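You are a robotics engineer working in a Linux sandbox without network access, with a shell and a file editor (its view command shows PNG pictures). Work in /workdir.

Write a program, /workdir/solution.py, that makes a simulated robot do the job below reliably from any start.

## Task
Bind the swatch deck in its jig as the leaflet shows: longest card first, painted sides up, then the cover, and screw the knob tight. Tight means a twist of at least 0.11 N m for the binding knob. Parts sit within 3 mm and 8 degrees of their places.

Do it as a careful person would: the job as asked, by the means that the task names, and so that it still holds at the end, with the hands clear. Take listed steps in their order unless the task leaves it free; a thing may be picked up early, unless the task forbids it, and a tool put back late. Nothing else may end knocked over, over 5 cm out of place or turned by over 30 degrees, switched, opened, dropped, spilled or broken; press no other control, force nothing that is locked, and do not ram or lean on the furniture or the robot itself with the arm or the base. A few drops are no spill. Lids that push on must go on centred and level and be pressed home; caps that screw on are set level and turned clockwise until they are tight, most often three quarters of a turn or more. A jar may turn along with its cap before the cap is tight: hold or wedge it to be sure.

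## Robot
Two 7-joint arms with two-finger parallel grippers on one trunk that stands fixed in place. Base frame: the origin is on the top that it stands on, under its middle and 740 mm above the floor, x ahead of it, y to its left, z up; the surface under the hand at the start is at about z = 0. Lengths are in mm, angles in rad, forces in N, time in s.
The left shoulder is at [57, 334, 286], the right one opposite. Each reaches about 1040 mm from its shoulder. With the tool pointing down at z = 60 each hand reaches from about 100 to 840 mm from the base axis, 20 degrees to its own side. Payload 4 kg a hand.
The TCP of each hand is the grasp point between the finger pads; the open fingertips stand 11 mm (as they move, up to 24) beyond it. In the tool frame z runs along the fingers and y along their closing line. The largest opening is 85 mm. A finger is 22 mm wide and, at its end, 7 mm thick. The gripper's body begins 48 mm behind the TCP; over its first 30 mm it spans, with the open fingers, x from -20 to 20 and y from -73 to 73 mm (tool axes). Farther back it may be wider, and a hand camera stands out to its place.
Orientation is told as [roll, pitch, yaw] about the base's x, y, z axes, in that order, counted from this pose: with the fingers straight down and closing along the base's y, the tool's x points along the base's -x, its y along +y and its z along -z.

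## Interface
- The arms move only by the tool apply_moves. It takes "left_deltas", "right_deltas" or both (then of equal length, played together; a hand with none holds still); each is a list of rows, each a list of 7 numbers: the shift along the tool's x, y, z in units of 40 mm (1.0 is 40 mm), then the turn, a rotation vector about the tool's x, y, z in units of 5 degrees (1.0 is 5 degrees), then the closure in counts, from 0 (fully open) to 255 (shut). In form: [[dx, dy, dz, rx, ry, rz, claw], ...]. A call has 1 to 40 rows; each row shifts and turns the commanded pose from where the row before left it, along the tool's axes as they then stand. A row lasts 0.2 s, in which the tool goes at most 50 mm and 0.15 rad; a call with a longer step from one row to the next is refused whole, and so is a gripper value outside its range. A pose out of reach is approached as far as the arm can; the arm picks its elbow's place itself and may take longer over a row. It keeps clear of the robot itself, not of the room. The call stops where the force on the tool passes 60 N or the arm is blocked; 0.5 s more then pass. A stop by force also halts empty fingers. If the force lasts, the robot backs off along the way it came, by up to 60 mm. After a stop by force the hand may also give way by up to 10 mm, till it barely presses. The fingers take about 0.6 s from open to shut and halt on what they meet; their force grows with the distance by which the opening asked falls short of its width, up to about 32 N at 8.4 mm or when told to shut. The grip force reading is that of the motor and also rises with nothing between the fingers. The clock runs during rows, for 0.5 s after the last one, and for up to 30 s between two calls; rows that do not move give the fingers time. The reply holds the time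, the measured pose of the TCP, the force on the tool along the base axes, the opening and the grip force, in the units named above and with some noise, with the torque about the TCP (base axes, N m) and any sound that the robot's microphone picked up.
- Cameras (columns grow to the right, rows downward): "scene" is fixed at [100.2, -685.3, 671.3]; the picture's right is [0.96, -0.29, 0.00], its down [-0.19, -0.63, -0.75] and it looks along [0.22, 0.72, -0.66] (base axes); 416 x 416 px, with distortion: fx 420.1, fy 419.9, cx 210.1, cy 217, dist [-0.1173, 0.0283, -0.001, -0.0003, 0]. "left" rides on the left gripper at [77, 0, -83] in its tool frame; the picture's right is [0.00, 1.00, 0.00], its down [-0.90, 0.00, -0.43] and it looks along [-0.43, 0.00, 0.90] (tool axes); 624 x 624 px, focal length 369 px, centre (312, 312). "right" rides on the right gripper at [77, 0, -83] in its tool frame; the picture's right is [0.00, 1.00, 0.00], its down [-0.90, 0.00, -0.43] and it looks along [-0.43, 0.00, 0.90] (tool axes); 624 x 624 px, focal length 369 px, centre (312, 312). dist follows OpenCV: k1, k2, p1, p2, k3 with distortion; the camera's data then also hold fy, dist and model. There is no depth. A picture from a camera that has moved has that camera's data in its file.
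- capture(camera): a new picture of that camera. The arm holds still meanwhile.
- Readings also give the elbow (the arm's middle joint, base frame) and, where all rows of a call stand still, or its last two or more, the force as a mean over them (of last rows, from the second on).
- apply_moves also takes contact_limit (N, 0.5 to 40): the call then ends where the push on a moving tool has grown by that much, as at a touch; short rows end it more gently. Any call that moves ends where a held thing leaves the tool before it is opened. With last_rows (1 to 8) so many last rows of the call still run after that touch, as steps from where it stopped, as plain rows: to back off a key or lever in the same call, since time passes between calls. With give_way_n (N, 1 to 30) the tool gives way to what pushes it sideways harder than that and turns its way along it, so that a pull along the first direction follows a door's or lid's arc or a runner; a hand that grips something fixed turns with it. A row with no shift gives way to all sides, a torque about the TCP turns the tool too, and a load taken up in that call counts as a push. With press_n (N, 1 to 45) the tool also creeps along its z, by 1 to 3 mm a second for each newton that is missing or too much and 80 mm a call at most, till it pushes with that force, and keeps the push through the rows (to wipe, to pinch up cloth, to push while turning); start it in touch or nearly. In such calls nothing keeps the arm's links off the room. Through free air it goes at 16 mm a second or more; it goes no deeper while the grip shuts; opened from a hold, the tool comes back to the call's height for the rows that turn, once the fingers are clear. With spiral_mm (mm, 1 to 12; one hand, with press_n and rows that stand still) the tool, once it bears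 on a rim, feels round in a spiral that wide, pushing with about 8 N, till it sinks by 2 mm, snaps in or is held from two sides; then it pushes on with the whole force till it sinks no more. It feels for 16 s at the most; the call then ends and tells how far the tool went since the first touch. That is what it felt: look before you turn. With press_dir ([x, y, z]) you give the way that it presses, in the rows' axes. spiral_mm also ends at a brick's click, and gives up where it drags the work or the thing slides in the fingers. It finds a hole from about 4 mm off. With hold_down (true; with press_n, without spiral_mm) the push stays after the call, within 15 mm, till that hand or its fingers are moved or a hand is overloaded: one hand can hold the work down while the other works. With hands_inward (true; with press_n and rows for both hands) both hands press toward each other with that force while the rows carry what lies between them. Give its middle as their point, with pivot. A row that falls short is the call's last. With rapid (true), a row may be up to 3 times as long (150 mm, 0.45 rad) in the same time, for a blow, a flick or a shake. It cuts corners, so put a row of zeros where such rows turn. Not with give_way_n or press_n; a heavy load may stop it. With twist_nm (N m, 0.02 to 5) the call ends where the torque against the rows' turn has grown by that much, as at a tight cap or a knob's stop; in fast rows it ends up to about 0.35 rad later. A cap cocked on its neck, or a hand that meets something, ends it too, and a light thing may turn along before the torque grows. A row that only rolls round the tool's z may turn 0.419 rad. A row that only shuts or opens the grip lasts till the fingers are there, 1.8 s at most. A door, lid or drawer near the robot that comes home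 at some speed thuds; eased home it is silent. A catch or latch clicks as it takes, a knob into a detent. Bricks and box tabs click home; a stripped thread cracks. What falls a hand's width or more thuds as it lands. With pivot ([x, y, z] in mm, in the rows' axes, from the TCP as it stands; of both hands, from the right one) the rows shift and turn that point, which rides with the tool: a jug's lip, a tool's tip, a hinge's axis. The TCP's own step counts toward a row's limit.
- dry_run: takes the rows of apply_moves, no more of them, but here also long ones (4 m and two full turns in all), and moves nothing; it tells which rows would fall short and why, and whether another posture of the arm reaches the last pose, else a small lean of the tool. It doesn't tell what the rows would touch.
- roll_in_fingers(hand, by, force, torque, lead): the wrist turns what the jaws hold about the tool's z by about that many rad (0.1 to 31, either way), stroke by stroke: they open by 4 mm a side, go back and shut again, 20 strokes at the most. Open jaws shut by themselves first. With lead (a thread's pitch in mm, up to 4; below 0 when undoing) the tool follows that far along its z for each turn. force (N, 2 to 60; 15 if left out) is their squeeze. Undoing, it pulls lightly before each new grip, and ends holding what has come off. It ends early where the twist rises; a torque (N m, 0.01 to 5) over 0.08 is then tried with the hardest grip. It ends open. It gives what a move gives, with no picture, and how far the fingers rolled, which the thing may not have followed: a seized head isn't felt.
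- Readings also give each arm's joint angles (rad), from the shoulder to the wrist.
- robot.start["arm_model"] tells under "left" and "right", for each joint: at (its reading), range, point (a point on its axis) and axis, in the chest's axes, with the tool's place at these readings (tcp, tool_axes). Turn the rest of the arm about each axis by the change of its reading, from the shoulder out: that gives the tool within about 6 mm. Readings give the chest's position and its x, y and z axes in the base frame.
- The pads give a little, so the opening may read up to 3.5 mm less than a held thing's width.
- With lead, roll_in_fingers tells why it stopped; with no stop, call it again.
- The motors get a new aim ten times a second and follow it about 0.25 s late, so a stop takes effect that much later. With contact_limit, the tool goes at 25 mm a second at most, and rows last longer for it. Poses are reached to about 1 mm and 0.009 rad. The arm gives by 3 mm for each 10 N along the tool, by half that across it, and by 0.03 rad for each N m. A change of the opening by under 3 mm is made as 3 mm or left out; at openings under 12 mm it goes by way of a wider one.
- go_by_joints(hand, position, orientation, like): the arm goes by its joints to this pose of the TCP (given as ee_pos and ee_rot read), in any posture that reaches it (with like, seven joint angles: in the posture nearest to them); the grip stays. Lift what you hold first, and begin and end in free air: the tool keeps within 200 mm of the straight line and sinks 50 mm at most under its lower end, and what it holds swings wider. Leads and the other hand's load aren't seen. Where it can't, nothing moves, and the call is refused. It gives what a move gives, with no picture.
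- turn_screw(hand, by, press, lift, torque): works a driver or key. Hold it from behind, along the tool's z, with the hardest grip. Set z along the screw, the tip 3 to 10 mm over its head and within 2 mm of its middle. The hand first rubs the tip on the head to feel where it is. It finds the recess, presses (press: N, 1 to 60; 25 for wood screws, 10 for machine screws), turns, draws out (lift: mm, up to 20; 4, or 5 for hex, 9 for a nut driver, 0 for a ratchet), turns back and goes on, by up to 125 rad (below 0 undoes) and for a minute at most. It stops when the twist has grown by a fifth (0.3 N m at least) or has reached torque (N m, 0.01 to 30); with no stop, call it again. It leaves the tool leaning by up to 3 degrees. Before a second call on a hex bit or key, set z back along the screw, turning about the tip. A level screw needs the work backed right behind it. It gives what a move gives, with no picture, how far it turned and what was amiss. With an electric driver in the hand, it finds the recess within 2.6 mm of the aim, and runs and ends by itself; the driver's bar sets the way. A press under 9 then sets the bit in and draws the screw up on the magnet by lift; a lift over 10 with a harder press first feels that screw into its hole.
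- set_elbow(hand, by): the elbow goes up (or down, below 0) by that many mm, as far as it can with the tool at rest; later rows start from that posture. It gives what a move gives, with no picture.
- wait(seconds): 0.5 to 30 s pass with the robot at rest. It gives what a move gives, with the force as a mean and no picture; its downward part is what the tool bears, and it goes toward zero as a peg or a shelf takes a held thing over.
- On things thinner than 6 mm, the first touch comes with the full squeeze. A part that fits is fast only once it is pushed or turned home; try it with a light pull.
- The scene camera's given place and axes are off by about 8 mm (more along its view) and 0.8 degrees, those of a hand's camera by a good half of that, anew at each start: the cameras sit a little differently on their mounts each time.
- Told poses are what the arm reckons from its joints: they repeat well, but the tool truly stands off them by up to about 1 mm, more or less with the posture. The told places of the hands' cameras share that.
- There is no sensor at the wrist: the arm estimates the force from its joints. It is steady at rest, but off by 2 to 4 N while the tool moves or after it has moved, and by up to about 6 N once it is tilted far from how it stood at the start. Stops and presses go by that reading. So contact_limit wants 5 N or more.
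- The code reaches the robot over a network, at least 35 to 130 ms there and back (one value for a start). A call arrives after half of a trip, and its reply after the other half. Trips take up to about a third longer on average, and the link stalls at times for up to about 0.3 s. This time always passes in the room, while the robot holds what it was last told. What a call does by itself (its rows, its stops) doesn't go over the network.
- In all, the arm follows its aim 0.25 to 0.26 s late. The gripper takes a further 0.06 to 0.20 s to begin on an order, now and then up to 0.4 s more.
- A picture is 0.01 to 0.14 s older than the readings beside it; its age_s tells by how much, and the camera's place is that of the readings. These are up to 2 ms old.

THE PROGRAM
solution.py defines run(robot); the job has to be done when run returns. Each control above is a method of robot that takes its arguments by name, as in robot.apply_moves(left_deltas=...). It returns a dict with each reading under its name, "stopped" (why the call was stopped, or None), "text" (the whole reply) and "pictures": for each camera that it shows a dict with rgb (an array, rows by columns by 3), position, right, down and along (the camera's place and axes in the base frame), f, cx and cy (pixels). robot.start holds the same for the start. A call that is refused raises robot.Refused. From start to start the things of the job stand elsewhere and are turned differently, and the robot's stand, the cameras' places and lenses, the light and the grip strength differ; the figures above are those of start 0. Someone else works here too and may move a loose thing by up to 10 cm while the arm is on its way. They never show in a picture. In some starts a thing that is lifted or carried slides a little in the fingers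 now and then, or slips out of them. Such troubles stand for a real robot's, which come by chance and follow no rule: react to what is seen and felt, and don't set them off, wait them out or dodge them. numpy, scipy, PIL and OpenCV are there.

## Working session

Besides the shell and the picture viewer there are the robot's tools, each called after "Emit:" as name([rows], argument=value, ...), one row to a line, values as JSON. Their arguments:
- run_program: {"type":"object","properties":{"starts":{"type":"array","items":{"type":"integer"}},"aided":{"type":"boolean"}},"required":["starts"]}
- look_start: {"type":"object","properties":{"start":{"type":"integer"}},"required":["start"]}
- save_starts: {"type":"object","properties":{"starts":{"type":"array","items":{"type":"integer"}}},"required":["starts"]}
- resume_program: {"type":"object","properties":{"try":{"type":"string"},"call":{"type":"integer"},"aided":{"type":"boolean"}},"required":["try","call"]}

Start 0 reads:
time: 0.0
left_ee_pos: [463.4, 284.3, 267.9]
left_ee_rot: [0.0, -0.002, 0.002]
left_wrist_force: [0.0, 0.0, 0.0]
left_torque: [0.0, 0.0, 0.0]
left_gripper_width: 85.0
left_grasp_force: 0.0
left_joint angles: [-0.696, 0.583, -1.293, 1.644, 0.572, 1.354, 2.459]
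left_elbow: [227.1, 482.8, 641.1]
right_ee_pos: [436.9, -142.5, 333.7]
right_ee_rot: [0.0, 0.0, 0.002]
right_wrist_force: [0.0, 0.0, 0.0]
right_torque: [0.0, 0.0, 0.0]
right_gripper_width: 85.0
right_grasp_force: 0.0
right_joint angles: [-0.01, 0.333, -0.663, 1.445, 0.204, 1.433, 2.487]
right_elbow: [193.9, -338.2, 684.8]
chest position: [0.1, -0.2, 286.0]
chest axes: [[1.0, 0.0004, 0.0], [-0.0004, 1.0, 0.0], [0.0, 0.0, 1.0]]
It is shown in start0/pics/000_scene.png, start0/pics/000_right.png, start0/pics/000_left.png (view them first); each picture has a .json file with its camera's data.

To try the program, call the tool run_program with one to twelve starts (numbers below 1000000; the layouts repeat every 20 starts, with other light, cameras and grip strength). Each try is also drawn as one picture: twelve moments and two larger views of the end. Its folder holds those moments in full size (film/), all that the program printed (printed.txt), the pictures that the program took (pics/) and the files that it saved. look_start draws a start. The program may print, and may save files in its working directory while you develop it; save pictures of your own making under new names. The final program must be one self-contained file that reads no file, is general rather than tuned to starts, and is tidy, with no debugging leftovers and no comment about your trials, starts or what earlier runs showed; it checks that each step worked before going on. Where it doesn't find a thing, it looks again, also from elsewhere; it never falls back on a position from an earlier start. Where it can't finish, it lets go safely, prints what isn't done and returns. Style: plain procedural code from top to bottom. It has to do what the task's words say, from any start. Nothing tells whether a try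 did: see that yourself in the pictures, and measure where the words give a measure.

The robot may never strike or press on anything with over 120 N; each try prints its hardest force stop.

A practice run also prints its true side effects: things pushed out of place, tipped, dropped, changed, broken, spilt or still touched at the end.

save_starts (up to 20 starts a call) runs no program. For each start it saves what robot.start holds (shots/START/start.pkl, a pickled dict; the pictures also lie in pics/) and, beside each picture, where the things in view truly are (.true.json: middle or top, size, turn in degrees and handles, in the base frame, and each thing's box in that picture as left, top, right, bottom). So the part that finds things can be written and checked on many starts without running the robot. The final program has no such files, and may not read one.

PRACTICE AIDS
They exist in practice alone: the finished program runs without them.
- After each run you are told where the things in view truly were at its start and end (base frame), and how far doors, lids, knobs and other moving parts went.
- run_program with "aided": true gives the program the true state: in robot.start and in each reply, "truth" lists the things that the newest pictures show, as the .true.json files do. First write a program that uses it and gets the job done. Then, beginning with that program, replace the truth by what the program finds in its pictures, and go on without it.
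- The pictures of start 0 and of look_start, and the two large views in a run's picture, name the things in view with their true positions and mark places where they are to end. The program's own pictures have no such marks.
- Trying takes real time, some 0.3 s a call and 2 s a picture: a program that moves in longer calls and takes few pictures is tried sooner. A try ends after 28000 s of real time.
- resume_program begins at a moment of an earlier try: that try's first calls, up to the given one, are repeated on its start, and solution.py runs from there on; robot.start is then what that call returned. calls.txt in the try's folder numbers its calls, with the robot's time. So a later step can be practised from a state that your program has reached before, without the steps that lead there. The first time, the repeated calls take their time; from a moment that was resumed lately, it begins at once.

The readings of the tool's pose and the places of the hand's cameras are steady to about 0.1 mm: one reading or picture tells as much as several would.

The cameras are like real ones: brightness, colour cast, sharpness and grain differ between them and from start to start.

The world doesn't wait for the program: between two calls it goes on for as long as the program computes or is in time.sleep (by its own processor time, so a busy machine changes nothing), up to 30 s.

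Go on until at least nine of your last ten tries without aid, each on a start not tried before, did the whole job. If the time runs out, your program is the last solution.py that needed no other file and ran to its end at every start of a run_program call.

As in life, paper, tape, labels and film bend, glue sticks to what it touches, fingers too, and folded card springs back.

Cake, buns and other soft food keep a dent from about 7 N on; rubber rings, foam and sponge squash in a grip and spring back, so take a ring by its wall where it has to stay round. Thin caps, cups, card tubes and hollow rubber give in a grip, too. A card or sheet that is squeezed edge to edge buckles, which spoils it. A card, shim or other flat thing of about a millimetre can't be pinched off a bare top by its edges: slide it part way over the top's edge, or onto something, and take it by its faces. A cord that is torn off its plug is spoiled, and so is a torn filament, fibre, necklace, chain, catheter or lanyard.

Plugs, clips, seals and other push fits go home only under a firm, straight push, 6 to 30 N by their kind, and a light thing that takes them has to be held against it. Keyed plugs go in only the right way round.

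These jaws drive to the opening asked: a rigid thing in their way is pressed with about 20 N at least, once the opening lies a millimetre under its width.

```bash
cd /workdir; ls -laR . | head -50; cat start0/pics/*.json; nproc; free -g; python3 -c "import cv2, scipy, numpy; print(cv2.__version__, scipy.__version__, numpy.__version__)"
```

```text
.:
total 16
drwxr-xr-x  4 agent agent 4096 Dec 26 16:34 .
drwxr-xr-x 22 root  root  4096 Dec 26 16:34 ..
drwxr-xr-x  2 agent agent 4096 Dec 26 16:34 pics
drwxr-xr-x  3 agent agent 4096 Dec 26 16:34 start0

./pics:
total 8
drwxr-xr-x 2 agent agent 4096 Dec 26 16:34 .
drwxr-xr-x 4 agent agent 4096 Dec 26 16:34 ..

./start0:
total 12
drwxr-xr-x 3 agent agent 4096 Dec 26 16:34 .
drwxr-xr-x 4 agent agent 4096 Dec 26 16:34 ..
drwxr-xr-x 2 agent agent 4096 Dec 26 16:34 pics

./start0/pics:
total 1312
drwxr-xr-x 2 agent agent   4096 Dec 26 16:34 .
drwxr-xr-x 3 agent agent   4096 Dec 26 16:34 ..
-rw-r--r-- 1 agent agent    193 Jan  1  1970 000_left.json
-rw-r--r-- 1 agent agent 520673 Jan  1  1970 000_left.png
-rw-r--r-- 1 agent agent    193 Jan  1  1970 000_right.json
-rw-r--r-- 1 agent agent 479699 Jan  1  1970 000_right.png
-rw-r--r-- 1 agent agent    272 Jan  1  1970 000_scene.json
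-rw-r--r-- 1 agent agent 311775 Jan  1  1970 000_scene.png
{"position": [386.2, 284.5, 350.4], "right": [0.0002, 1.0, -0.0009], "down": [0.9016, 0.0002, 0.4326], "along": [0.4326, -0.0009, -0.9016], "f": 368.6, "cx": 312.0, "cy": 312.0, "age_s": 0.049}{"position": [360.8, -143.4, 416.4], "right": [0.0001, 1.0, 0.0008], "down": [0.9022, -0.0003, 0.4313], "along": [0.4313, 0.0007, -0.9022], "f": 368.6, "cx": 312.0, "cy": 312.0, "age_s": 0.029}{"position": [100.2, -685.3, 671.3], "right": [0.9565, -0.2919, 0.0], "down": [-0.1917, -0.6284, -0.7539], "along": [0.22, 0.7211, -0.657], "f": 420.1, "cx": 210.1, "cy": 217.0, "fy": 419.9, "dist": [-0.1173, 0.0283, -0.001, -0.0003, 0], "model": "radial", "age_s": 0.102}2
               total        used        free      shared  buff/cache   available
Mem:               3           0           3           0           0           3
Swap:              0           0           0
4.12.0 1.16.1 2.3.5
```

View /workdir/start0/pics/000_scene.png

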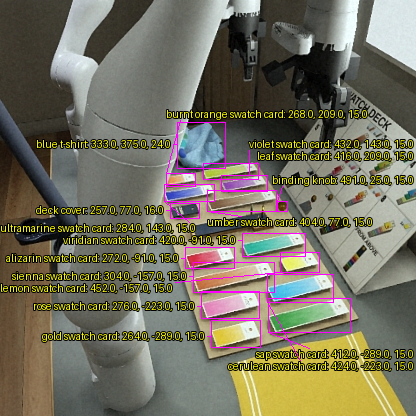

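View /workdir/start0/pics/000_right.png

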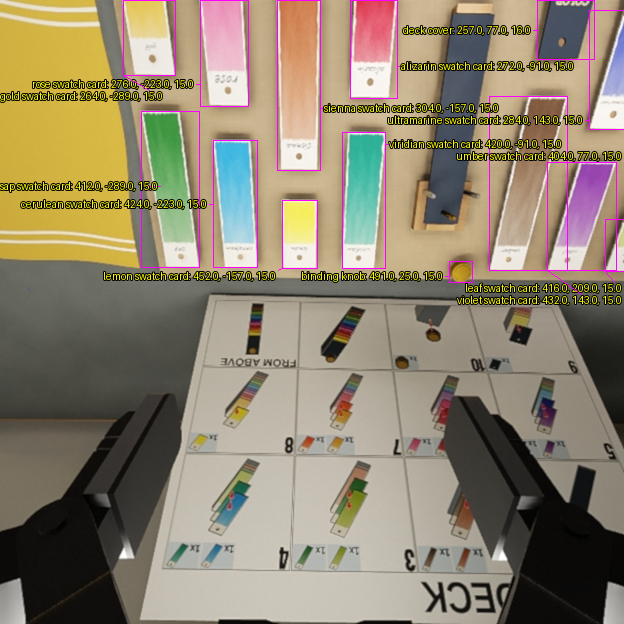

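View /workdir/start0/pics/000_left.png

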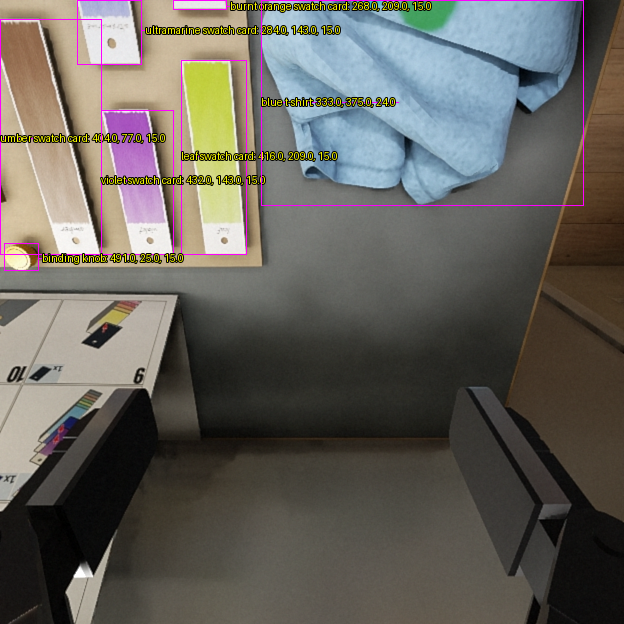

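Emit:
save_starts(starts=[0,1,2,3,4,5,6,7,8,9,10,11,12,13,14,15,16,17,18,19])

```text
shots/0: start.pkl, pics/000_scene.true.json, pics/000_right.true.json, pics/000_left.true.json
shots/1: start.pkl, pics/000_scene.true.json, pics/000_right.true.json, pics/000_left.true.json
shots/2: start.pkl, pics/000_scene.true.json, pics/000_right.true.json, pics/000_left.true.json
shots/3: start.pkl, pics/000_scene.true.json, pics/000_right.true.json, pics/000_left.true.json
shots/4: start.pkl, pics/000_scene.true.json, pics/000_right.true.json, pics/000_left.true.json
shots/5: start.pkl, pics/000_scene.true.json, pics/000_right.true.json, pics/000_left.true.json
shots/6: start.pkl, pics/000_scene.true.json, pics/000_right.true.json, pics/000_left.true.json
shots/7: start.pkl, pics/000_scene.true.json, pics/000_right.true.json, pics/000_left.true.json
shots/8: start.pkl, pics/000_scene.true.json, pics/000_right.true.json, pics/000_left.true.json
shots/9: start.pkl, pics/000_scene.true.json, pics/000_right.true.json, pics/000_left.true.json
shots/10: start.pkl, pics/000_scene.true.json, pics/000_right.true.json, pics/000_left.true.json
shots/11: start.pkl, pics/000_scene.true.json, pics/000_right.true.json, pics/000_left.true.json
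shots/12: start.pkl, pics/000_scene.true.json, pics/000_right.true.json, pics/000_left.true.json
shots/13: start.pkl, pics/000_scene.true.json, pics/000_right.true.json, pics/000_left.true.json
shots/14: start.pkl, pics/000_scene.true.json, pics/000_right.true.json, pics/000_left.true.json
shots/15: start.pkl, pics/000_scene.true.json, pics/000_right.true.json, pics/000_left.true.json
shots/16: start.pkl, pics/000_scene.true.json, pics/000_right.true.json, pics/000_left.true.json
shots/17: start.pkl, pics/000_scene.true.json, pics/000_right.true.json, pics/000_left.true.json
shots/18: start.pkl, pics/000_scene.true.json, pics/000_right.true.json, pics/000_left.true.json
shots/19: start.pkl, pics/000_scene.true.json, pics/000_right.true.json, pics/000_left.true.json
```

Emit:
look_start(start=1)

```text
time: 0.0
left_ee_pos: [448.5, 306.9, 266.2]
left_ee_rot: [0.0, -0.002, 0.0]
left_wrist_force: [0.0, 0.0, 0.0]
left_torque: [0.0, 0.0, 0.0]
left_gripper_width: 85.3
left_grasp_force: 0.1
left_joint angles: [-0.777, 0.51, -1.25, 1.698, 0.501, 1.302, 2.567]
left_elbow: [196.0, 477.0, 656.1]
right_ee_pos: [458.1, -39.3, 265.8]
right_ee_rot: [0.0, 0.0, 0.0]
right_wrist_force: [0.0, 0.0, 0.0]
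right_torque: [0.0, 0.0, 0.0]
right_gripper_width: 85.3
right_grasp_force: 0.1
right_joint angles: [0.518, 0.48, -0.176, 1.372, 0.086, 1.299, 2.443]
right_elbow: [230.0, -239.1, 660.0]
chest position: [0.0, -0.1, 285.8]
chest axes: [[1.0, 0.0, 0.0], [0.0, 1.0, 0.0], [0.0, 0.0, 1.0]]
pictures: runs/002_start1/pics/000_scene.png, runs/002_start1/pics/000_right.png, runs/002_start1/pics/000_left.png
```

```bash
cd /workdir; ls shots/0 shots/0/pics; cat shots/0/pics/000_scene.true.json; echo; cat shots/0/pics/000_right.true.json; python3 -c "
import pickle
s=pickle.load(open('shots/0/start.pkl','rb'))
for k,v in s.items():
    if k=='pictures':
        for c,p in v.items(): print(c,{a:(b if a!='rgb' else b.shape) for a,b in p.items()})
    else: print(k,v)
"
```

```text
shots/0:
pics
start.pkl

shots/0/pics:
000_left.json
000_left.png
000_left.true.json
000_right.json
000_right.png
000_right.true.json
000_scene.json
000_scene.png
000_scene.true.json
{"time_s": 0.0, "things": [{"name": "umber swatch card", "centre": [404.0, 77.0, 15.0], "size": [36.0, 170.0, 2.0], "yaw": -90.0, "tilt": 0, "foot_top_z": [14.0, 16.0], "box": [207, 190, 276, 211]}, {"name": "sienna swatch card", "centre": [304.0, -157.0, 15.0], "size": [36.0, 162.0, 2.0], "yaw": -90.0, "tilt": 0, "foot_top_z": [14.0, 16.0], "box": [193, 262, 274, 292]}, {"name": "sap swatch card", "centre": [412.0, -289.0, 15.0], "size": [36.0, 154.0, 2.0], "yaw": -90.0, "tilt": 0, "foot_top_z": [14.0, 16.0], "box": [268, 298, 350, 332]}, {"name": "leaf swatch card", "centre": [416.0, 209.0, 15.0], "size": [36.0, 146.0, 2.0], "yaw": -90.0, "tilt": 0, "foot_top_z": [14.0, 16.0], "box": [203, 163, 258, 179]}, {"name": "viridian swatch card", "centre": [420.0, -91.0, 15.0], "size": [36.0, 138.0, 2.0], "yaw": -90.0, "tilt": 0, "foot_top_z":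 [14.0, 16.0], "box": [242, 233, 305, 256]}, {"name": "cerulean swatch card", "centre": [424.0, -223.0, 15.0], "size": [36.0, 130.0, 2.0], "yaw": -90.0, "tilt": 0, "foot_top_z": [14.0, 16.0], "box": [267, 274, 333, 302]}, {"name": "ultramarine swatch card", "centre": [284.0, 143.0, 15.0], "size": [36.0, 122.0, 2.0], "yaw": -90.0, "tilt": 0, "foot_top_z": [14.0, 16.0], "box": [164, 184, 214, 201]}, {"name": "violet swatch card", "centre": [432.0, 143.0, 15.0], "size": [36.0, 114.0, 2.0], "yaw": -90.0, "tilt": 0, "foot_top_z": [14.0, 16.0], "box": [221, 175, 267, 191]}, {"name": "rose swatch card", "centre": [276.0, -223.0, 15.0], "size": [36.0, 106.0, 2.0], "yaw": -90.0, "tilt": 0, "foot_top_z": [14.0, 16.0], "box": [201, 291, 259, 318]}, {"name": "alizarin swatch card", "centre": [272.0, -91.0, 15.0], "size": [36.0, 98.0, 2.0], "yaw": -90.0, "tilt": 0, "foot_top_z": [14.0, 16.0], "box": [185, 247, 234, 268]}, {"name": "burnt orange swatch card", "centre": [268.0, 209.0, 15.0], "size": [36.0, 90.0, 2.0], "yaw": -90.0, "tilt": 0, "foot_top_z": [14.0, 16.0], "box": [166, 173, 195, 186]}, {"name": "gold swatch card", "centre": [264.0, -289.0, 15.0], "size": [36.0, 82.0, 2.0], "yaw": -90.0, "tilt": 0, "foot_top_z": [14.0, 16.0], "box": [211, 320, 260, 347]}, {"name": "lemon swatch card", "centre": [452.0, -157.0, 15.0], "size": [36.0, 74.0, 2.0], "yaw": -90.0, "tilt": 0, "foot_top_z": [14.0, 16.0], "box": [280, 252, 319, 272]}, {"name": "deck cover", "centre": [257.0, 77.0, 16.0], "size": [36.0, 64.0, 3.0], "yaw": -90.0, "tilt": 0, "foot_top_z": [14.0, 17.0], "box": [170, 203, 199, 218]}, {"name": "binding knob", "centre": [491.0, 25.0, 15.0], "size": [22.0, 22.0, 17.0], "yaw": 166.0, "tilt": 0, "foot_top_z": [6.0, 23.0], "box": [277, 201, 287, 211]}, {"name": "blue t-shirt",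 "centre": [333.0, 375.0, 24.0], "corners": [[238.0, 443.0, 2.0], [326.0, 253.0, 27.0], [424.0, 284.0, 12.0], [355.0, 479.0, 11.0]], "top_z": 68.0, "own_corners": [[341.0, 345.0, 1.0], [353.0, 367.0, 1.0], [310.0, 424.0, 1.0], [414.0, 359.0, 7.0]], "lies_open": 0.23, "neck": [273.0, 374.0, 10.0], "box": [177, 122, 225, 168]}]}
{"time_s": 0.0, "things": [{"name": "umber swatch card", "centre": [404.0, 77.0, 15.0], "size": [36.0, 170.0, 2.0], "yaw": -90.0, "tilt": 0, "foot_top_z": [14.0, 16.0], "box": [489, 96, 567, 270]}, {"name": "sienna swatch card", "centre": [304.0, -157.0, 15.0], "size": [36.0, 162.0, 2.0], "yaw": -90.0, "tilt": 0, "foot_top_z": [14.0, 16.0], "box": [277, 0, 320, 170]}, {"name": "sap swatch card", "centre": [412.0, -289.0, 15.0], "size": [36.0, 154.0, 2.0], "yaw": -90.0, "tilt": 0, "foot_top_z": [14.0, 16.0], "box": [141, 111, 199, 267]}, {"name": "leaf swatch card", "centre": [416.0, 209.0, 15.0], "size": [36.0, 146.0, 2.0], "yaw": -90.0, "tilt": 0, "foot_top_z": [14.0, 16.0], "box": [605, 219, 624, 271]}, {"name": "viridian swatch card", "centre": [420.0, -91.0, 15.0], "size": [36.0, 138.0, 2.0], "yaw": -90.0, "tilt": 0, "foot_top_z": [14.0, 16.0], "box": [342, 132, 385, 268]}, {"name": "cerulean swatch card", "centre": [424.0, -223.0, 15.0], "size": [36.0, 130.0, 2.0], "yaw": -90.0, "tilt": 0, "foot_top_z": [14.0, 16.0], "box": [213, 140, 257, 267]}, {"name": "ultramarine swatch card", "centre": [284.0, 143.0, 15.0], "size": [36.0, 122.0, 2.0], "yaw": -90.0, "tilt": 0, "foot_top_z": [14.0, 16.0], "box": [589, 10, 624, 129]}, {"name": "violet swatch card", "centre": [432.0, 143.0, 15.0], "size": [36.0, 114.0, 2.0], "yaw": -90.0, "tilt": 0, "foot_top_z": [14.0, 16.0], "box": [547, 162, 616, 270]}, {"name": "rose swatch card", "centre": [276.0, -223.0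, 15.0], "size": [36.0, 106.0, 2.0], "yaw": -90.0, "tilt": 0, "foot_top_z": [14.0, 16.0], "box": [200, 0, 248, 106]}, {"name": "alizarin swatch card", "centre": [272.0, -91.0, 15.0], "size": [36.0, 98.0, 2.0], "yaw": -90.0, "tilt": 0, "foot_top_z": [14.0, 16.0], "box": [350, 0, 397, 98]}, {"name": "burnt orange swatch card", "centre": [268.0, 209.0, 15.0], "size": [36.0, 90.0, 2.0], "yaw": -90.0, "tilt": 0, "foot_top_z": [14.0, 16.0]}, {"name": "gold swatch card", "centre": [264.0, -289.0, 15.0], "size": [36.0, 82.0, 2.0], "yaw": -90.0, "tilt": 0, "foot_top_z": [14.0, 16.0], "box": [123, 0, 175, 75]}, {"name": "lemon swatch card", "centre": [452.0, -157.0, 15.0], "size": [36.0, 74.0, 2.0], "yaw": -90.0, "tilt": 0, "foot_top_z": [14.0, 16.0], "box": [282, 200, 317, 268]}, {"name": "deck cover", "centre": [257.0, 77.0, 16.0], "size": [36.0, 64.0, 3.0], "yaw": -90.0, "tilt": 0, "foot_top_z": [14.0, 17.0], "box": [537, 0, 594, 59]}, {"name": "binding knob", "centre": [491.0, 25.0, 15.0], "size": [22.0, 22.0, 17.0], "yaw": 166.0, "tilt": 0, "foot_top_z": [6.0, 23.0], "box": [449, 261, 472, 282]}, {"name": "blue t-shirt", "centre": [333.0, 375.0, 24.0], "corners": [[238.0, 443.0, 2.0], [326.0, 253.0, 27.0], [424.0, 284.0, 12.0], [355.0, 479.0, 11.0]], "top_z": 68.0, "own_corners": [[341.0, 345.0, 1.0], [353.0, 367.0, 1.0], [310.0, 424.0, 1.0], [414.0, 359.0, 7.0]], "lies_open": 0.23, "neck": [273.0, 374.0, 10.0]}]}stopped None
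text time: 0.0
left_ee_pos: [463.4, 284.3, 267.9]
left_ee_rot: [0.0, -0.002, 0.002]
left_wrist_force: [0.0, 0.0, 0.0]
left_torque: [0.0, 0.0, 0.0]
left_gripper_width: 85.0
left_grasp_force: 0.0
left_joint angles: [-0.696, 0.583, -1.293, 1.644, 0.572, 1.354, 2.459]
left_elbow: [227.1, 482.8, 641.1]
right_ee_pos: [436.9, -142.5, 333.7]
right_ee_rot: [0.0, 0.0, 0.002]
right_wrist_force: [0.0, 0.0, 0.0]
right_torque: [0.0, 0.0, 0.0]
right_gripper_width: 85.0
right_grasp_force: 0.0
right_joint angles: [-0.01, 0.333, -0.663, 1.445, 0.204, 1.433, 2.487]
right_elbow: [193.9, -338.2, 684.8]
chest position: [0.1, -0.2, 286.0]
chest axes: [[1.0, 0.0004, 0.0], [-0.0004, 1.0, 0.0], [0.0, 0.0, 1.0]]
time 0.0
left_ee_pos [463.4, 284.3, 267.9]
left_ee_rot [0.0, -0.002, 0.002]
left_wrist_force [0.0, 0.0, 0.0]
left_torque [0.0, 0.0, 0.0]
left_gripper_width 85.0
left_grasp_force 0.0
left_joint angles [-0.696, 0.583, -1.293, 1.644, 0.572, 1.354, 2.459]
left_elbow [227.1, 482.8, 641.1]
right_ee_pos [436.9, -142.5, 333.7]
right_ee_rot [0.0, 0.0, 0.002]
right_wrist_force [0.0, 0.0, 0.0]
right_torque [0.0, 0.0, 0.0]
right_gripper_width 85.0
right_grasp_force 0.0
right_joint angles [-0.01, 0.333, -0.663, 1.445, 0.204, 1.433, 2.487]
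right_elbow [193.9, -338.2, 684.8]
chest position [0.1, -0.2, 286.0]
chest axes [[1.0, 0.0004, 0.0], [-0.0004, 1.0, 0.0], [0.0, 0.0, 1.0]]
scene {'position': array([ 100.2, -685.3,  671.3]), 'right': array([ 0.9565, -0.2919,  0.    ]), 'down': array([-0.1917, -0.6284, -0.7539]), 'along': array([ 0.22  ,  0.7211, -0.657 ]), 'f': 420.1, 'cx': 210.1, 'cy': 217.0, 'fy': 419.9, 'dist': array([-0.1173,  0.0283, -0.001 , -0.0003,  0.    ]), 'model': 'radial', 'age_s': 0.102, 'rgb': (416, 416, 3)}
right {'position': array([ 360.8, -143.4,  416.4]), 'right': array([1.e-04, 1.e+00, 8.e-04]), 'down': array([ 9.022e-01, -3.000e-04,  4.313e-01]), 'along': array([ 4.313e-01,  7.000e-04, -9.022e-01]), 'f': 368.6, 'cx': 312.0, 'cy': 312.0, 'age_s': 0.029, 'rgb': (624, 624, 3)}
left {'position': array([386.2, 284.5, 350.4]), 'right': array([ 2.e-04,  1.e+00, -9.e-04]), 'down': array([9.016e-01, 2.000e-04, 4.326e-01]), 'along': array([ 4.326e-01, -9.000e-04, -9.016e-01]), 'f': 368.6, 'cx': 312.0, 'cy': 312.0, 'age_s': 0.049, 'rgb': (624, 624, 3)}
arm_model {'left': {'at': [-0.69586, 0.58259, -1.29259, 1.64445, 0.57264, 1.35525, 2.45952], 'range': [[-3.05433, 3.05433], [-2.19911, 2.19911], [-3.05433, 3.05433], [0.03491, 2.53073], [-3.05433, 3.05433], [-2.04204, 2.04204], [-3.05433, 3.05433]], 'point': [[60.0, 330.0, -128.3], [56.6, 334.1, 0.0], [141.3, 413.2, 175.7], [227.3, 482.8, 354.8], [382.7, 349.9, 313.9], [463.1, 284.6, 291.5], [463.2, 284.3, 124.0]], 'axis': [[0.0, 0.0, -1.0], [-0.641, 0.7675, 0.0], [0.4222, 0.3526, 0.8351], [0.4402, 0.7255, -0.529], [0.7592, -0.6153, -0.2122], [0.6298, 0.7768, 0.0006], [0.0018, -0.0007, -1.0]], 'slides': [False, False, False, False, False, False, False], 'tcp': [463.5, 284.2, -18.0], 'tool_axes': [[-1.0, -0.0008, -0.0018], [-0.0008, 1.0, -0.0007],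 [0.0018, -0.0007, -1.0]]}, 'right': {'at': [-0.01012, 0.33301, -0.6641, 1.44461, 0.2042, 1.43326, 2.48727], 'range': [[-3.05433, 3.05433], [-2.19911, 2.19911], [-3.05433, 3.05433], [0.03491, 2.53073], [-3.05433, 3.05433], [-2.04204, 2.04204], [-3.05433, 3.05433]], 'point': [[60.0, -330.0, -128.3], [59.9, -335.4, 0.0], [128.6, -342.4, 198.9], [193.8, -338.1, 399.0], [353.8, -207.2, 371.8], [436.9, -143.2, 357.4], [436.9, -142.9, 189.9]], 'axis': [[0.0, 0.0, 1.0], [0.0101, 1.0, 0.0], [-0.3269, 0.0033, -0.9451], [-0.5745, 0.7933, 0.2015], [-0.7856, -0.6035, 0.1364], [-0.6092, 0.793, 0.0006], [-0.0002, -0.0009, 1.0]], 'slides': [False, False, False, False, False, False, False], 'tcp': [436.9, -142.8, 47.9], 'tool_axes': [[-1.0, -0.0008, -0.0002], [-0.0008, 1.0, 0.0009], [0.0002, 0.0009, -1.0]]}}
```

View /workdir/runs/002_start1/pics/000_scene.png

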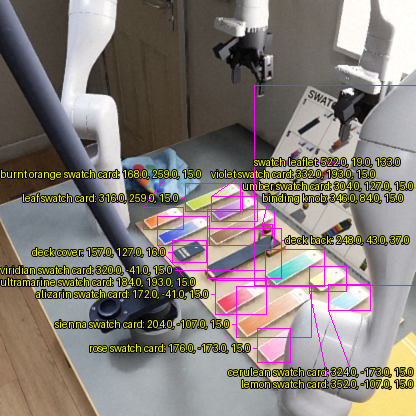

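View /workdir/runs/002_start1/pics/000_right.png

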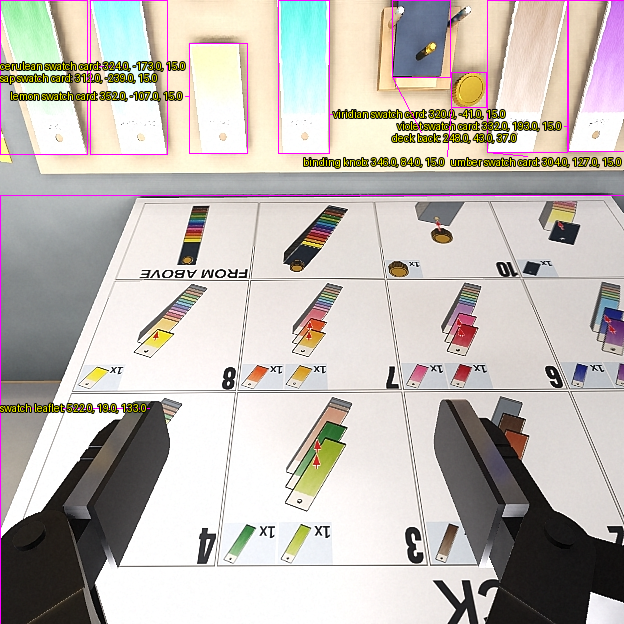

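```bash
cd /workdir; cat > summ.py <<'E'
import json,glob,pickle,numpy as np
for s in range(20):
    th={}
    for f in glob.glob(f'shots/{s}/pics/*.true.json'):
        for t in json.load(open(f))['things']: th[t['name']]=t
    st=pickle.load(open(f'shots/{s}/start.pkl','rb'))
    print('==',s,'L',st['left_ee_pos'],st['left_ee_rot'],'R',st['right_ee_pos'],st['right_ee_rot'],'chest',st['chest position'], 'f',st['pictures']['left']['f'],st['pictures']['right']['f'], st['pictures']['right'].get('dist'))
    print('   ',' | '.join(f"{n.replace(' swatch card','')} {[int(v) for v in t['centre']]} {t.get('yaw')}" for n,t in th.items()))
    if s<2:
        for n in ('deck back','swatch leaflet'): print(th.get(n))
E
python3 summ.py
python3 -c "
from PIL import Image
import pickle
for cam,sz in (('scene',416),('right',400),('left',400)):
    im=Image.new('RGB',(sz*5,sz*4))
    for s in range(20):
        st=pickle.load(open(f'shots/{s}/start.pkl','rb'))
        im.paste(Image.fromarray(st['pictures'][cam]['rgb']).resize((sz,sz)),((s%5)*sz,(s//5)*sz))
    im.save(f'all_{cam}.png')
"
```

```text
== 0 L [463.4, 284.3, 267.9] [0.0, -0.002, 0.002] R [436.9, -142.5, 333.7] [0.0, 0.0, 0.002] chest [0.1, -0.2, 286.0] f 368.6 368.6 None
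    umber [404, 77, 15] -90.0 | sienna [304, -157, 15] -90.0 | sap [412, -289, 15] -90.0 | leaf [416, 209, 15] -90.0 | viridian [420, -91, 15] -90.0 | cerulean [424, -223, 15] -90.0 | ultramarine [284, 143, 15] -90.0 | violet [432, 143, 15] -90.0 | rose [276, -223, 15] -90.0 | alizarin [272, -91, 15] -90.0 | burnt orange [268, 209, 15] -90.0 | gold [264, -289, 15] -90.0 | lemon [452, -157, 15] -90.0 | deck cover [257, 77, 16] -90.0 | binding knob [491, 25, 15] 166.0 | blue t-shirt [333, 375, 24] None
None
None
== 1 L [448.5, 306.9, 266.2] [0.0, -0.002, 0.0] R [458.1, -39.3, 265.8] [0.0, 0.0, 0.0] chest [0.0, -0.1, 285.8] f 368.6 368.6 None
    umber [304, 127, 15] -90.0 | sienna [204, -107, 15] -90.0 | sap [312, -239, 15] -90.0 | leaf [316, 259, 15] -90.0 | viridian [320, -41, 15] -90.0 | cerulean [324, -173, 15] -90.0 | ultramarine [184, 193, 15] -90.0 | violet [332, 193, 15] -90.0 | rose [176, -173, 15] -90.0 | alizarin [172, -41, 15] -90.0 | burnt orange [168, 259, 15] -90.0 | lemon [352, -107, 15] -90.0 | deck cover [157, 127, 16] -90.0 | binding knob [346, 84, 15] 0.0 | swatch leaflet [522, 19, 133] -90.0 | deck back [248, 43, 37] -90.0
{'name': 'deck back', 'centre': [248.0, 43.0, 37.0], 'size': [36.0, 178.0, 38.0], 'yaw': -90.0, 'tilt': 0, 'foot_top_z': [18.0, 56.0]}
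{'name': 'swatch leaflet', 'centre': [522.0, 19.0, 133.0], 'size': [420.0, 193.0, 265.0], 'yaw': -90.0, 'tilt': 0, 'foot_top_z': [0.0, 265.0], 'box': [0, 191, 245, 624]}
== 2 L [537.0, 413.3, 291.1] [-0.005, -0.003, 0.007] R [449.5, -95.0, 252.5] [-0.002, 0.001, 0.003] chest [-0.2, -0.1, 285.7] f 368.6 368.6 None
    umber [354, 127, 15] -90.0 | sienna [254, -107, 15] -90.0 | sap [362, -239, 15] -90.0 | leaf [366, 259, 15] -90.0 | viridian [370, -41, 15] -90.0 | cerulean [374, -173, 15] -90.0 | ultramarine [234, 193, 15] -90.0 | violet [382, 193, 15] -90.0 | rose [226, -173, 15] -90.0 | alizarin [222, -41, 15] -90.0 | burnt orange [218, 259, 15] -90.0 | gold [214, -239, 15] -90.0 | lemon [402, -107, 15] -90.0 | deck cover [207, 127, 16] -90.0 | binding knob [429, 43, 15] 90.0 | swatch leaflet [574, 27, 133] -88.0
== 3 L [537.5, 80.4, 315.4] [0.0, -0.002, 0.002] R [437.2, -323.3, 263.3] [0.0, 0.0, 0.0] chest [-0.0, -0.1, 285.7] f 368.6 368.6 None
    umber [354, -23, 15] -90.0 | sienna [254, -257, 15] -90.0 | sap [362, -389, 15] -90.0 | leaf [366, 109, 15] -90.0 | viridian [370, -191, 15] -90.0 | cerulean [374, -323, 15] -90.0 | ultramarine [234, 43, 15] -90.0 | violet [382, 43, 15] -90.0 | rose [226, -323, 15] -90.0 | alizarin [222, -191, 15] -90.0 | burnt orange [218, 109, 15] -90.0 | gold [214, -389, 15] -90.0 | lemon [402, -257, 15] -90.0 | deck cover [207, -23, 16] -90.0 | binding knob [434, -128, 15] -142.0 | swatch leaflet [576, -175, 133] -90.0
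== 4 L [527.9, 419.9, 307.9] [0.002, 0.002, 0.001] R [446.0, -112.5, 286.8] [0.0, 0.0, 0.0] chest [-0.1, 0.1, 285.7] f 368.6 368.6 None
    umber [404, 127, 15] -90.0 | sienna [304, -107, 15] -90.0 | sap [412, -239, 15] -90.0 | leaf [416, 259, 15] -90.0 | viridian [420, -41, 15] -90.0 | cerulean [424, -173, 15] -90.0 | ultramarine [284, 193, 15] -90.0 | violet [432, 193, 15] -90.0 | rose [276, -173, 15] -90.0 | alizarin [272, -41, 15] -90.0 | burnt orange [268, 259, 15] -90.0 | gold [264, -239, 15] -90.0 | lemon [452, -107, 15] -90.0 | deck cover [257, 127, 16] -90.0 | binding knob [466, 50, 15] -122.0 | swatch leaflet [625, 10, 133] -90.0
== 5 L [415.5, 197.4, 295.4] [0.002, 0.002, 0.003] R [483.1, -249.6, 267.8] [0.0, -0.001, 0.0] chest [-0.1, -0.0, 285.9] f 368.6 368.6 None
    umber [404, 27, 15] -90.0 | sienna [304, -207, 15] -90.0 | sap [412, -339, 15] -90.0 | leaf [416, 159, 15] -90.0 | viridian [420, -141, 15] -90.0 | cerulean [424, -273, 15] -90.0 | ultramarine [284, 93, 15] -90.0 | violet [432, 93, 15] -90.0 | rose [276, -273, 15] -90.0 | alizarin [272, -141, 15] -90.0 | burnt orange [268, 159, 15] -90.0 | gold [264, -339, 15] -90.0 | lemon [452, -207, 15] -90.0 | deck cover [257, 27, 16] -90.0 | binding knob [479, -57, 15] 90.0 | swatch leaflet [620, -80, 133] -90.0
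== 6 L [540.7, 55.6, 326.8] [0.0, 0.0, 0.002] R [450.3, -305.1, 314.7] [0.002, -0.002, -0.002] chest [0.1, 0.0, 285.8] f 368.6 368.6 None
    umber [354, -23, 15] -90.0 | sienna [254, -257, 15] -90.0 | sap [362, -389, 15] -90.0 | leaf [366, 109, 15] -90.0 | viridian [370, -191, 15] -90.0 | cerulean [374, -323, 15] -90.0 | ultramarine [234, 43, 15] -90.0 | violet [382, 43, 15] -90.0 | rose [226, -323, 15] -90.0 | alizarin [222, -191, 15] -90.0 | burnt orange [218, 109, 15] -90.0 | gold [214, -389, 15] -90.0 | lemon [402, -257, 15] -90.0 | deck cover [207, -23, 16] -90.0 | binding knob [421, -136, 15] -30.0 | swatch leaflet [570, -130, 133] -90.0
== 7 L [387.9, 246.8, 337.3] [-0.002, 0.0, 0.0] R [428.4, -167.6, 335.4] [0.0, -0.002, 0.0] chest [0.1, -0.0, 285.8] f 368.6 368.6 None
    umber [404, 77, 15] -90.0 | sienna [304, -157, 15] -90.0 | sap [412, -289, 15] -90.0 | leaf [416, 209, 15] -90.0 | viridian [420, -91, 15] -90.0 | cerulean [424, -223, 15] -90.0 | ultramarine [284, 143, 15] -90.0 | violet [432, 143, 15] -90.0 | rose [276, -223, 15] -90.0 | alizarin [272, -91, 15] -90.0 | burnt orange [268, 209, 15] -90.0 | gold [264, -289, 15] -90.0 | lemon [452, -157, 15] -90.0 | deck cover [257, 77, 16] -90.0 | binding knob [479, -7, 15] 90.0 | blue t-shirt [333, 375, 24] None
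== 8 L [431.3, 159.8, 271.3] [0.0, 0.0, 0.002] R [502.9, -206.8, 265.9] [0.0, -0.002, 0.0] chest [0.1, -0.1, 285.8] f 368.6 368.6 None
    umber [354, 27, 15] -90.0 | sienna [254, -207, 15] -90.0 | sap [362, -339, 15] -90.0 | leaf [366, 159, 15] -90.0 | viridian [370, -141, 15] -90.0 | cerulean [374, -273, 15] -90.0 | ultramarine [234, 93, 15] -90.0 | violet [382, 93, 15] -90.0 | rose [226, -273, 15] -90.0 | alizarin [222, -141, 15] -90.0 | burnt orange [218, 159, 15] -90.0 | gold [214, -339, 15] -90.0 | lemon [402, -207, 15] -90.0 | deck cover [207, 27, 16] -90.0 | binding knob [429, -57, 15] 90.0 | swatch leaflet [573, -82, 133] -91.0
== 9 L [439.4, 133.7, 256.2] [0.0, 0.0, 0.0] R [482.5, -250.0, 331.8] [0.0, -0.002, 0.0] chest [0.1, -0.0, 285.9] f 368.6 368.6 None
    umber [354, 27, 15] -90.0 | sienna [254, -207, 15] -90.0 | sap [362, -339, 15] -90.0 | leaf [366, 159, 15] -90.0 | viridian [370, -141, 15] -90.0 | cerulean [374, -273, 15] -90.0 | ultramarine [234, 93, 15] -90.0 | violet [382, 93, 15] -90.0 | rose [226, -273, 15] -90.0 | alizarin [222, -141, 15] -90.0 | burnt orange [218, 159, 15] -90.0 | gold [214, -339, 15] -90.0 | lemon [402, -207, 15] -90.0 | deck cover [207, 27, 16] -90.0 | binding knob [433, -21, 15] 104.0 | swatch leaflet [574, -54, 133] -90.0
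== 10 L [432.1, 156.5, 257.2] [0.0, 0.0, 0.0] R [526.8, -259.2, 251.2] [0.002, 0.002, 0.0] chest [0.1, -0.2, 285.7] f 368.6 368.6 None
    umber [354, 27, 15] -90.0 | sienna [254, -207, 15] -90.0 | sap [362, -339, 15] -90.0 | leaf [366, 159, 15] -90.0 | viridian [370, -141, 15] -90.0 | cerulean [374, -273, 15] -90.0 | ultramarine [234, 93, 15] -90.0 | violet [382, 93, 15] -90.0 | rose [226, -273, 15] -90.0 | alizarin [222, -141, 15] -90.0 | burnt orange [218, 159, 15] -90.0 | gold [214, -339, 15] -90.0 | lemon [402, -207, 15] -90.0 | deck cover [207, 27, 16] -90.0 | binding knob [436, -98, 15] 3.0 | swatch leaflet [574, -55, 133] -91.0
== 11 L [537.3, 83.2, 347.2] [-0.002, 0.0, 0.005] R [417.0, -348.5, 318.4] [0.0, 0.0, 0.0] chest [0.0, -0.2, 285.6] f 368.6 368.6 None
    umber [354, -23, 15] -90.0 | sienna [254, -257, 15] -90.0 | sap [362, -389, 15] -90.0 | leaf [366, 109, 15] -90.0 | viridian [370, -191, 15] -90.0 | cerulean [374, -323, 15] -90.0 | ultramarine [234, 43, 15] -90.0 | violet [382, 43, 15] -90.0 | rose [226, -323, 15] -90.0 | alizarin [222, -191, 15] -90.0 | burnt orange [218, 109, 15] -90.0 | gold [214, -389, 15] -90.0 | lemon [402, -257, 15] -90.0 | deck cover [207, -23, 16] -90.0 | binding knob [429, -107, 15] 90.0 | swatch leaflet [570, -130, 133] -90.0
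== 12 L [536.5, 87.1, 299.9] [0.0, 0.0, 0.002] R [419.7, -345.3, 325.4] [0.0, -0.002, 0.0] chest [0.0, 0.0, 285.6] f 368.6 368.6 None
    umber [404, -23, 15] -90.0 | sienna [304, -257, 15] -90.0 | sap [412, -389, 15] -90.0 | leaf [416, 109, 15] -90.0 | viridian [420, -191, 15] -90.0 | cerulean [424, -323, 15] -90.0 | ultramarine [284, 43, 15] -90.0 | violet [432, 43, 15] -90.0 | rose [276, -323, 15] -90.0 | alizarin [272, -191, 15] -90.0 | burnt orange [268, 109, 15] -90.0 | gold [264, -389, 15] -90.0 | lemon [452, -257, 15] -90.0 | deck cover [257, -23, 16] -90.0 | binding knob [468, -102, 15] 100.0 | swatch leaflet [623, -155, 133] -89.0
== 13 L [502.4, 325.0, 278.1] [0.0, 0.0, 0.0] R [450.1, -95.0, 292.8] [0.0, -0.002, 0.002] chest [-0.1, 0.1, 285.7] f 368.6 368.6 None
    umber [354, 127, 15] -90.0 | sienna [254, -107, 15] -90.0 | sap [362, -239, 15] -90.0 | leaf [366, 259, 15] -90.0 | viridian [370, -41, 15] -90.0 | cerulean [374, -173, 15] -90.0 | ultramarine [234, 193, 15] -90.0 | violet [382, 193, 15] -90.0 | rose [226, -173, 15] -90.0 | alizarin [222, -41, 15] -90.0 | burnt orange [218, 259, 15] -90.0 | gold [214, -239, 15] -90.0 | lemon [402, -107, 15] -90.0 | deck cover [207, 127, 16] -90.0 | binding knob [445, 39, 15] -135.0 | swatch leaflet [583, -32, 133] -90.0
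== 14 L [425.4, 173.9, 286.8] [0.0, -0.002, 0.002] R [461.9, -287.2, 352.2] [0.0, -0.002, 0.0] chest [0.1, 0.1, 285.9] f 368.6 368.6 None
    umber [354, 27, 15] -90.0 | sienna [254, -207, 15] -90.0 | sap [362, -339, 15] -90.0 | leaf [366, 159, 15] -90.0 | viridian [370, -141, 15] -90.0 | cerulean [374, -273, 15] -90.0 | ultramarine [234, 93, 15] -90.0 | violet [382, 93, 15] -90.0 | rose [226, -273, 15] -90.0 | alizarin [222, -141, 15] -90.0 | burnt orange [218, 159, 15] -90.0 | gold [214, -339, 15] -90.0 | lemon [402, -207, 15] -90.0 | deck cover [207, 27, 16] -90.0 | binding knob [418, -27, 15] 36.0 | blue t-shirt [283, 325, 24] None
== 15 L [426.2, 172.5, 260.8] [0.0, 0.0, 0.003] R [463.6, -283.6, 339.1] [0.0, -0.002, 0.0] chest [-0.0, 0.0, 285.9] f 368.6 368.6 None
    umber [354, 27, 15] -90.0 | sienna [254, -207, 15] -90.0 | sap [362, -339, 15] -90.0 | leaf [366, 159, 15] -90.0 | viridian [370, -141, 15] -90.0 | cerulean [374, -273, 15] -90.0 | ultramarine [234, 93, 15] -90.0 | violet [382, 93, 15] -90.0 | rose [226, -273, 15] -90.0 | alizarin [222, -141, 15] -90.0 | burnt orange [218, 159, 15] -90.0 | gold [214, -339, 15] -90.0 | lemon [402, -207, 15] -90.0 | deck cover [207, 27, 16] -90.0 | binding knob [414, -45, 15] -164.0 | blue t-shirt [283, 325, 24] None
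== 16 L [538.6, 74.2, 326.4] [0.0, -0.002, 0.002] R [485.4, -309.3, 288.7] [0.0, -0.002, -0.002] chest [0.0, 0.1, 285.9] f 368.6 368.6 None
    umber [354, -23, 15] -90.0 | sienna [254, -257, 15] -90.0 | sap [362, -389, 15] -90.0 | leaf [366, 109, 15] -90.0 | viridian [370, -191, 15] -90.0 | cerulean [374, -323, 15] -90.0 | ultramarine [234, 43, 15] -90.0 | violet [382, 43, 15] -90.0 | rose [226, -323, 15] -90.0 | alizarin [222, -191, 15] -90.0 | burnt orange [218, 109, 15] -90.0 | gold [214, -389, 15] -90.0 | lemon [402, -257, 15] -90.0 | deck cover [207, -23, 16] -90.0 | binding knob [429, -107, 15] 90.0 | swatch leaflet [574, -127, 133] -91.0
== 17 L [465.7, 395.5, 300.6] [0.0, 0.0, 0.001] R [373.6, -40.3, 325.3] [0.0, 0.0, 0.0] chest [-0.0, 0.0, 285.8] f 368.6 368.6 None
    umber [304, 127, 15] -90.0 | sienna [204, -107, 15] -90.0 | sap [312, -239, 15] -90.0 | leaf [316, 259, 15] -90.0 | viridian [320, -41, 15] -90.0 | cerulean [324, -173, 15] -90.0 | ultramarine [184, 193, 15] -90.0 | violet [332, 193, 15] -90.0 | rose [176, -173, 15] -90.0 | alizarin [172, -41, 15] -90.0 | burnt orange [168, 259, 15] -90.0 | gold [164, -239, 15] -90.0 | lemon [352, -107, 15] -90.0 | deck cover [157, 127, 16] -90.0 | binding knob [372, 53, 15] -41.0 | swatch leaflet [534, -2, 133] -90.0
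== 18 L [425.9, 173.2, 274.5] [0.0, 0.0, 0.002] R [418.1, -191.3, 328.9] [0.002, -0.002, 0.0] chest [0.0, 0.1, 285.8] f 368.6 368.6 None
    umber [354, 27, 15] -90.0 | sienna [254, -207, 15] -90.0 | sap [362, -339, 15] -90.0 | leaf [366, 159, 15] -90.0 | viridian [370, -141, 15] -90.0 | cerulean [374, -273, 15] -90.0 | ultramarine [234, 93, 15] -90.0 | violet [382, 93, 15] -90.0 | rose [226, -273, 15] -90.0 | alizarin [222, -141, 15] -90.0 | burnt orange [218, 159, 15] -90.0 | gold [214, -339, 15] -90.0 | lemon [402, -207, 15] -90.0 | deck cover [207, 27, 16] -90.0 | binding knob [420, -76, 15] -13.0 | swatch leaflet [577, -43, 133] -91.0
== 19 L [440.7, 130.9, 276.5] [0.0, 0.0, 0.0] R [490.1, -235.2, 287.8] [0.0, -0.002, 0.0] chest [0.1, 0.0, 285.7] f 368.6 368.6 None
    umber [354, 27, 15] -90.0 | sienna [254, -207, 15] -90.0 | sap [362, -339, 15] -90.0 | leaf [366, 159, 15] -90.0 | viridian [370, -141, 15] -90.0 | cerulean [374, -273, 15] -90.0 | ultramarine [234, 93, 15] -90.0 | violet [382, 93, 15] -90.0 | rose [226, -273, 15] -90.0 | alizarin [222, -141, 15] -90.0 | burnt orange [218, 159, 15] -90.0 | gold [214, -339, 15] -90.0 | lemon [402, -207, 15] -90.0 | deck cover [207, 27, 16] -90.0 | binding knob [415, -84, 15] 9.0 | swatch leaflet [578, -127, 133] -89.0
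```

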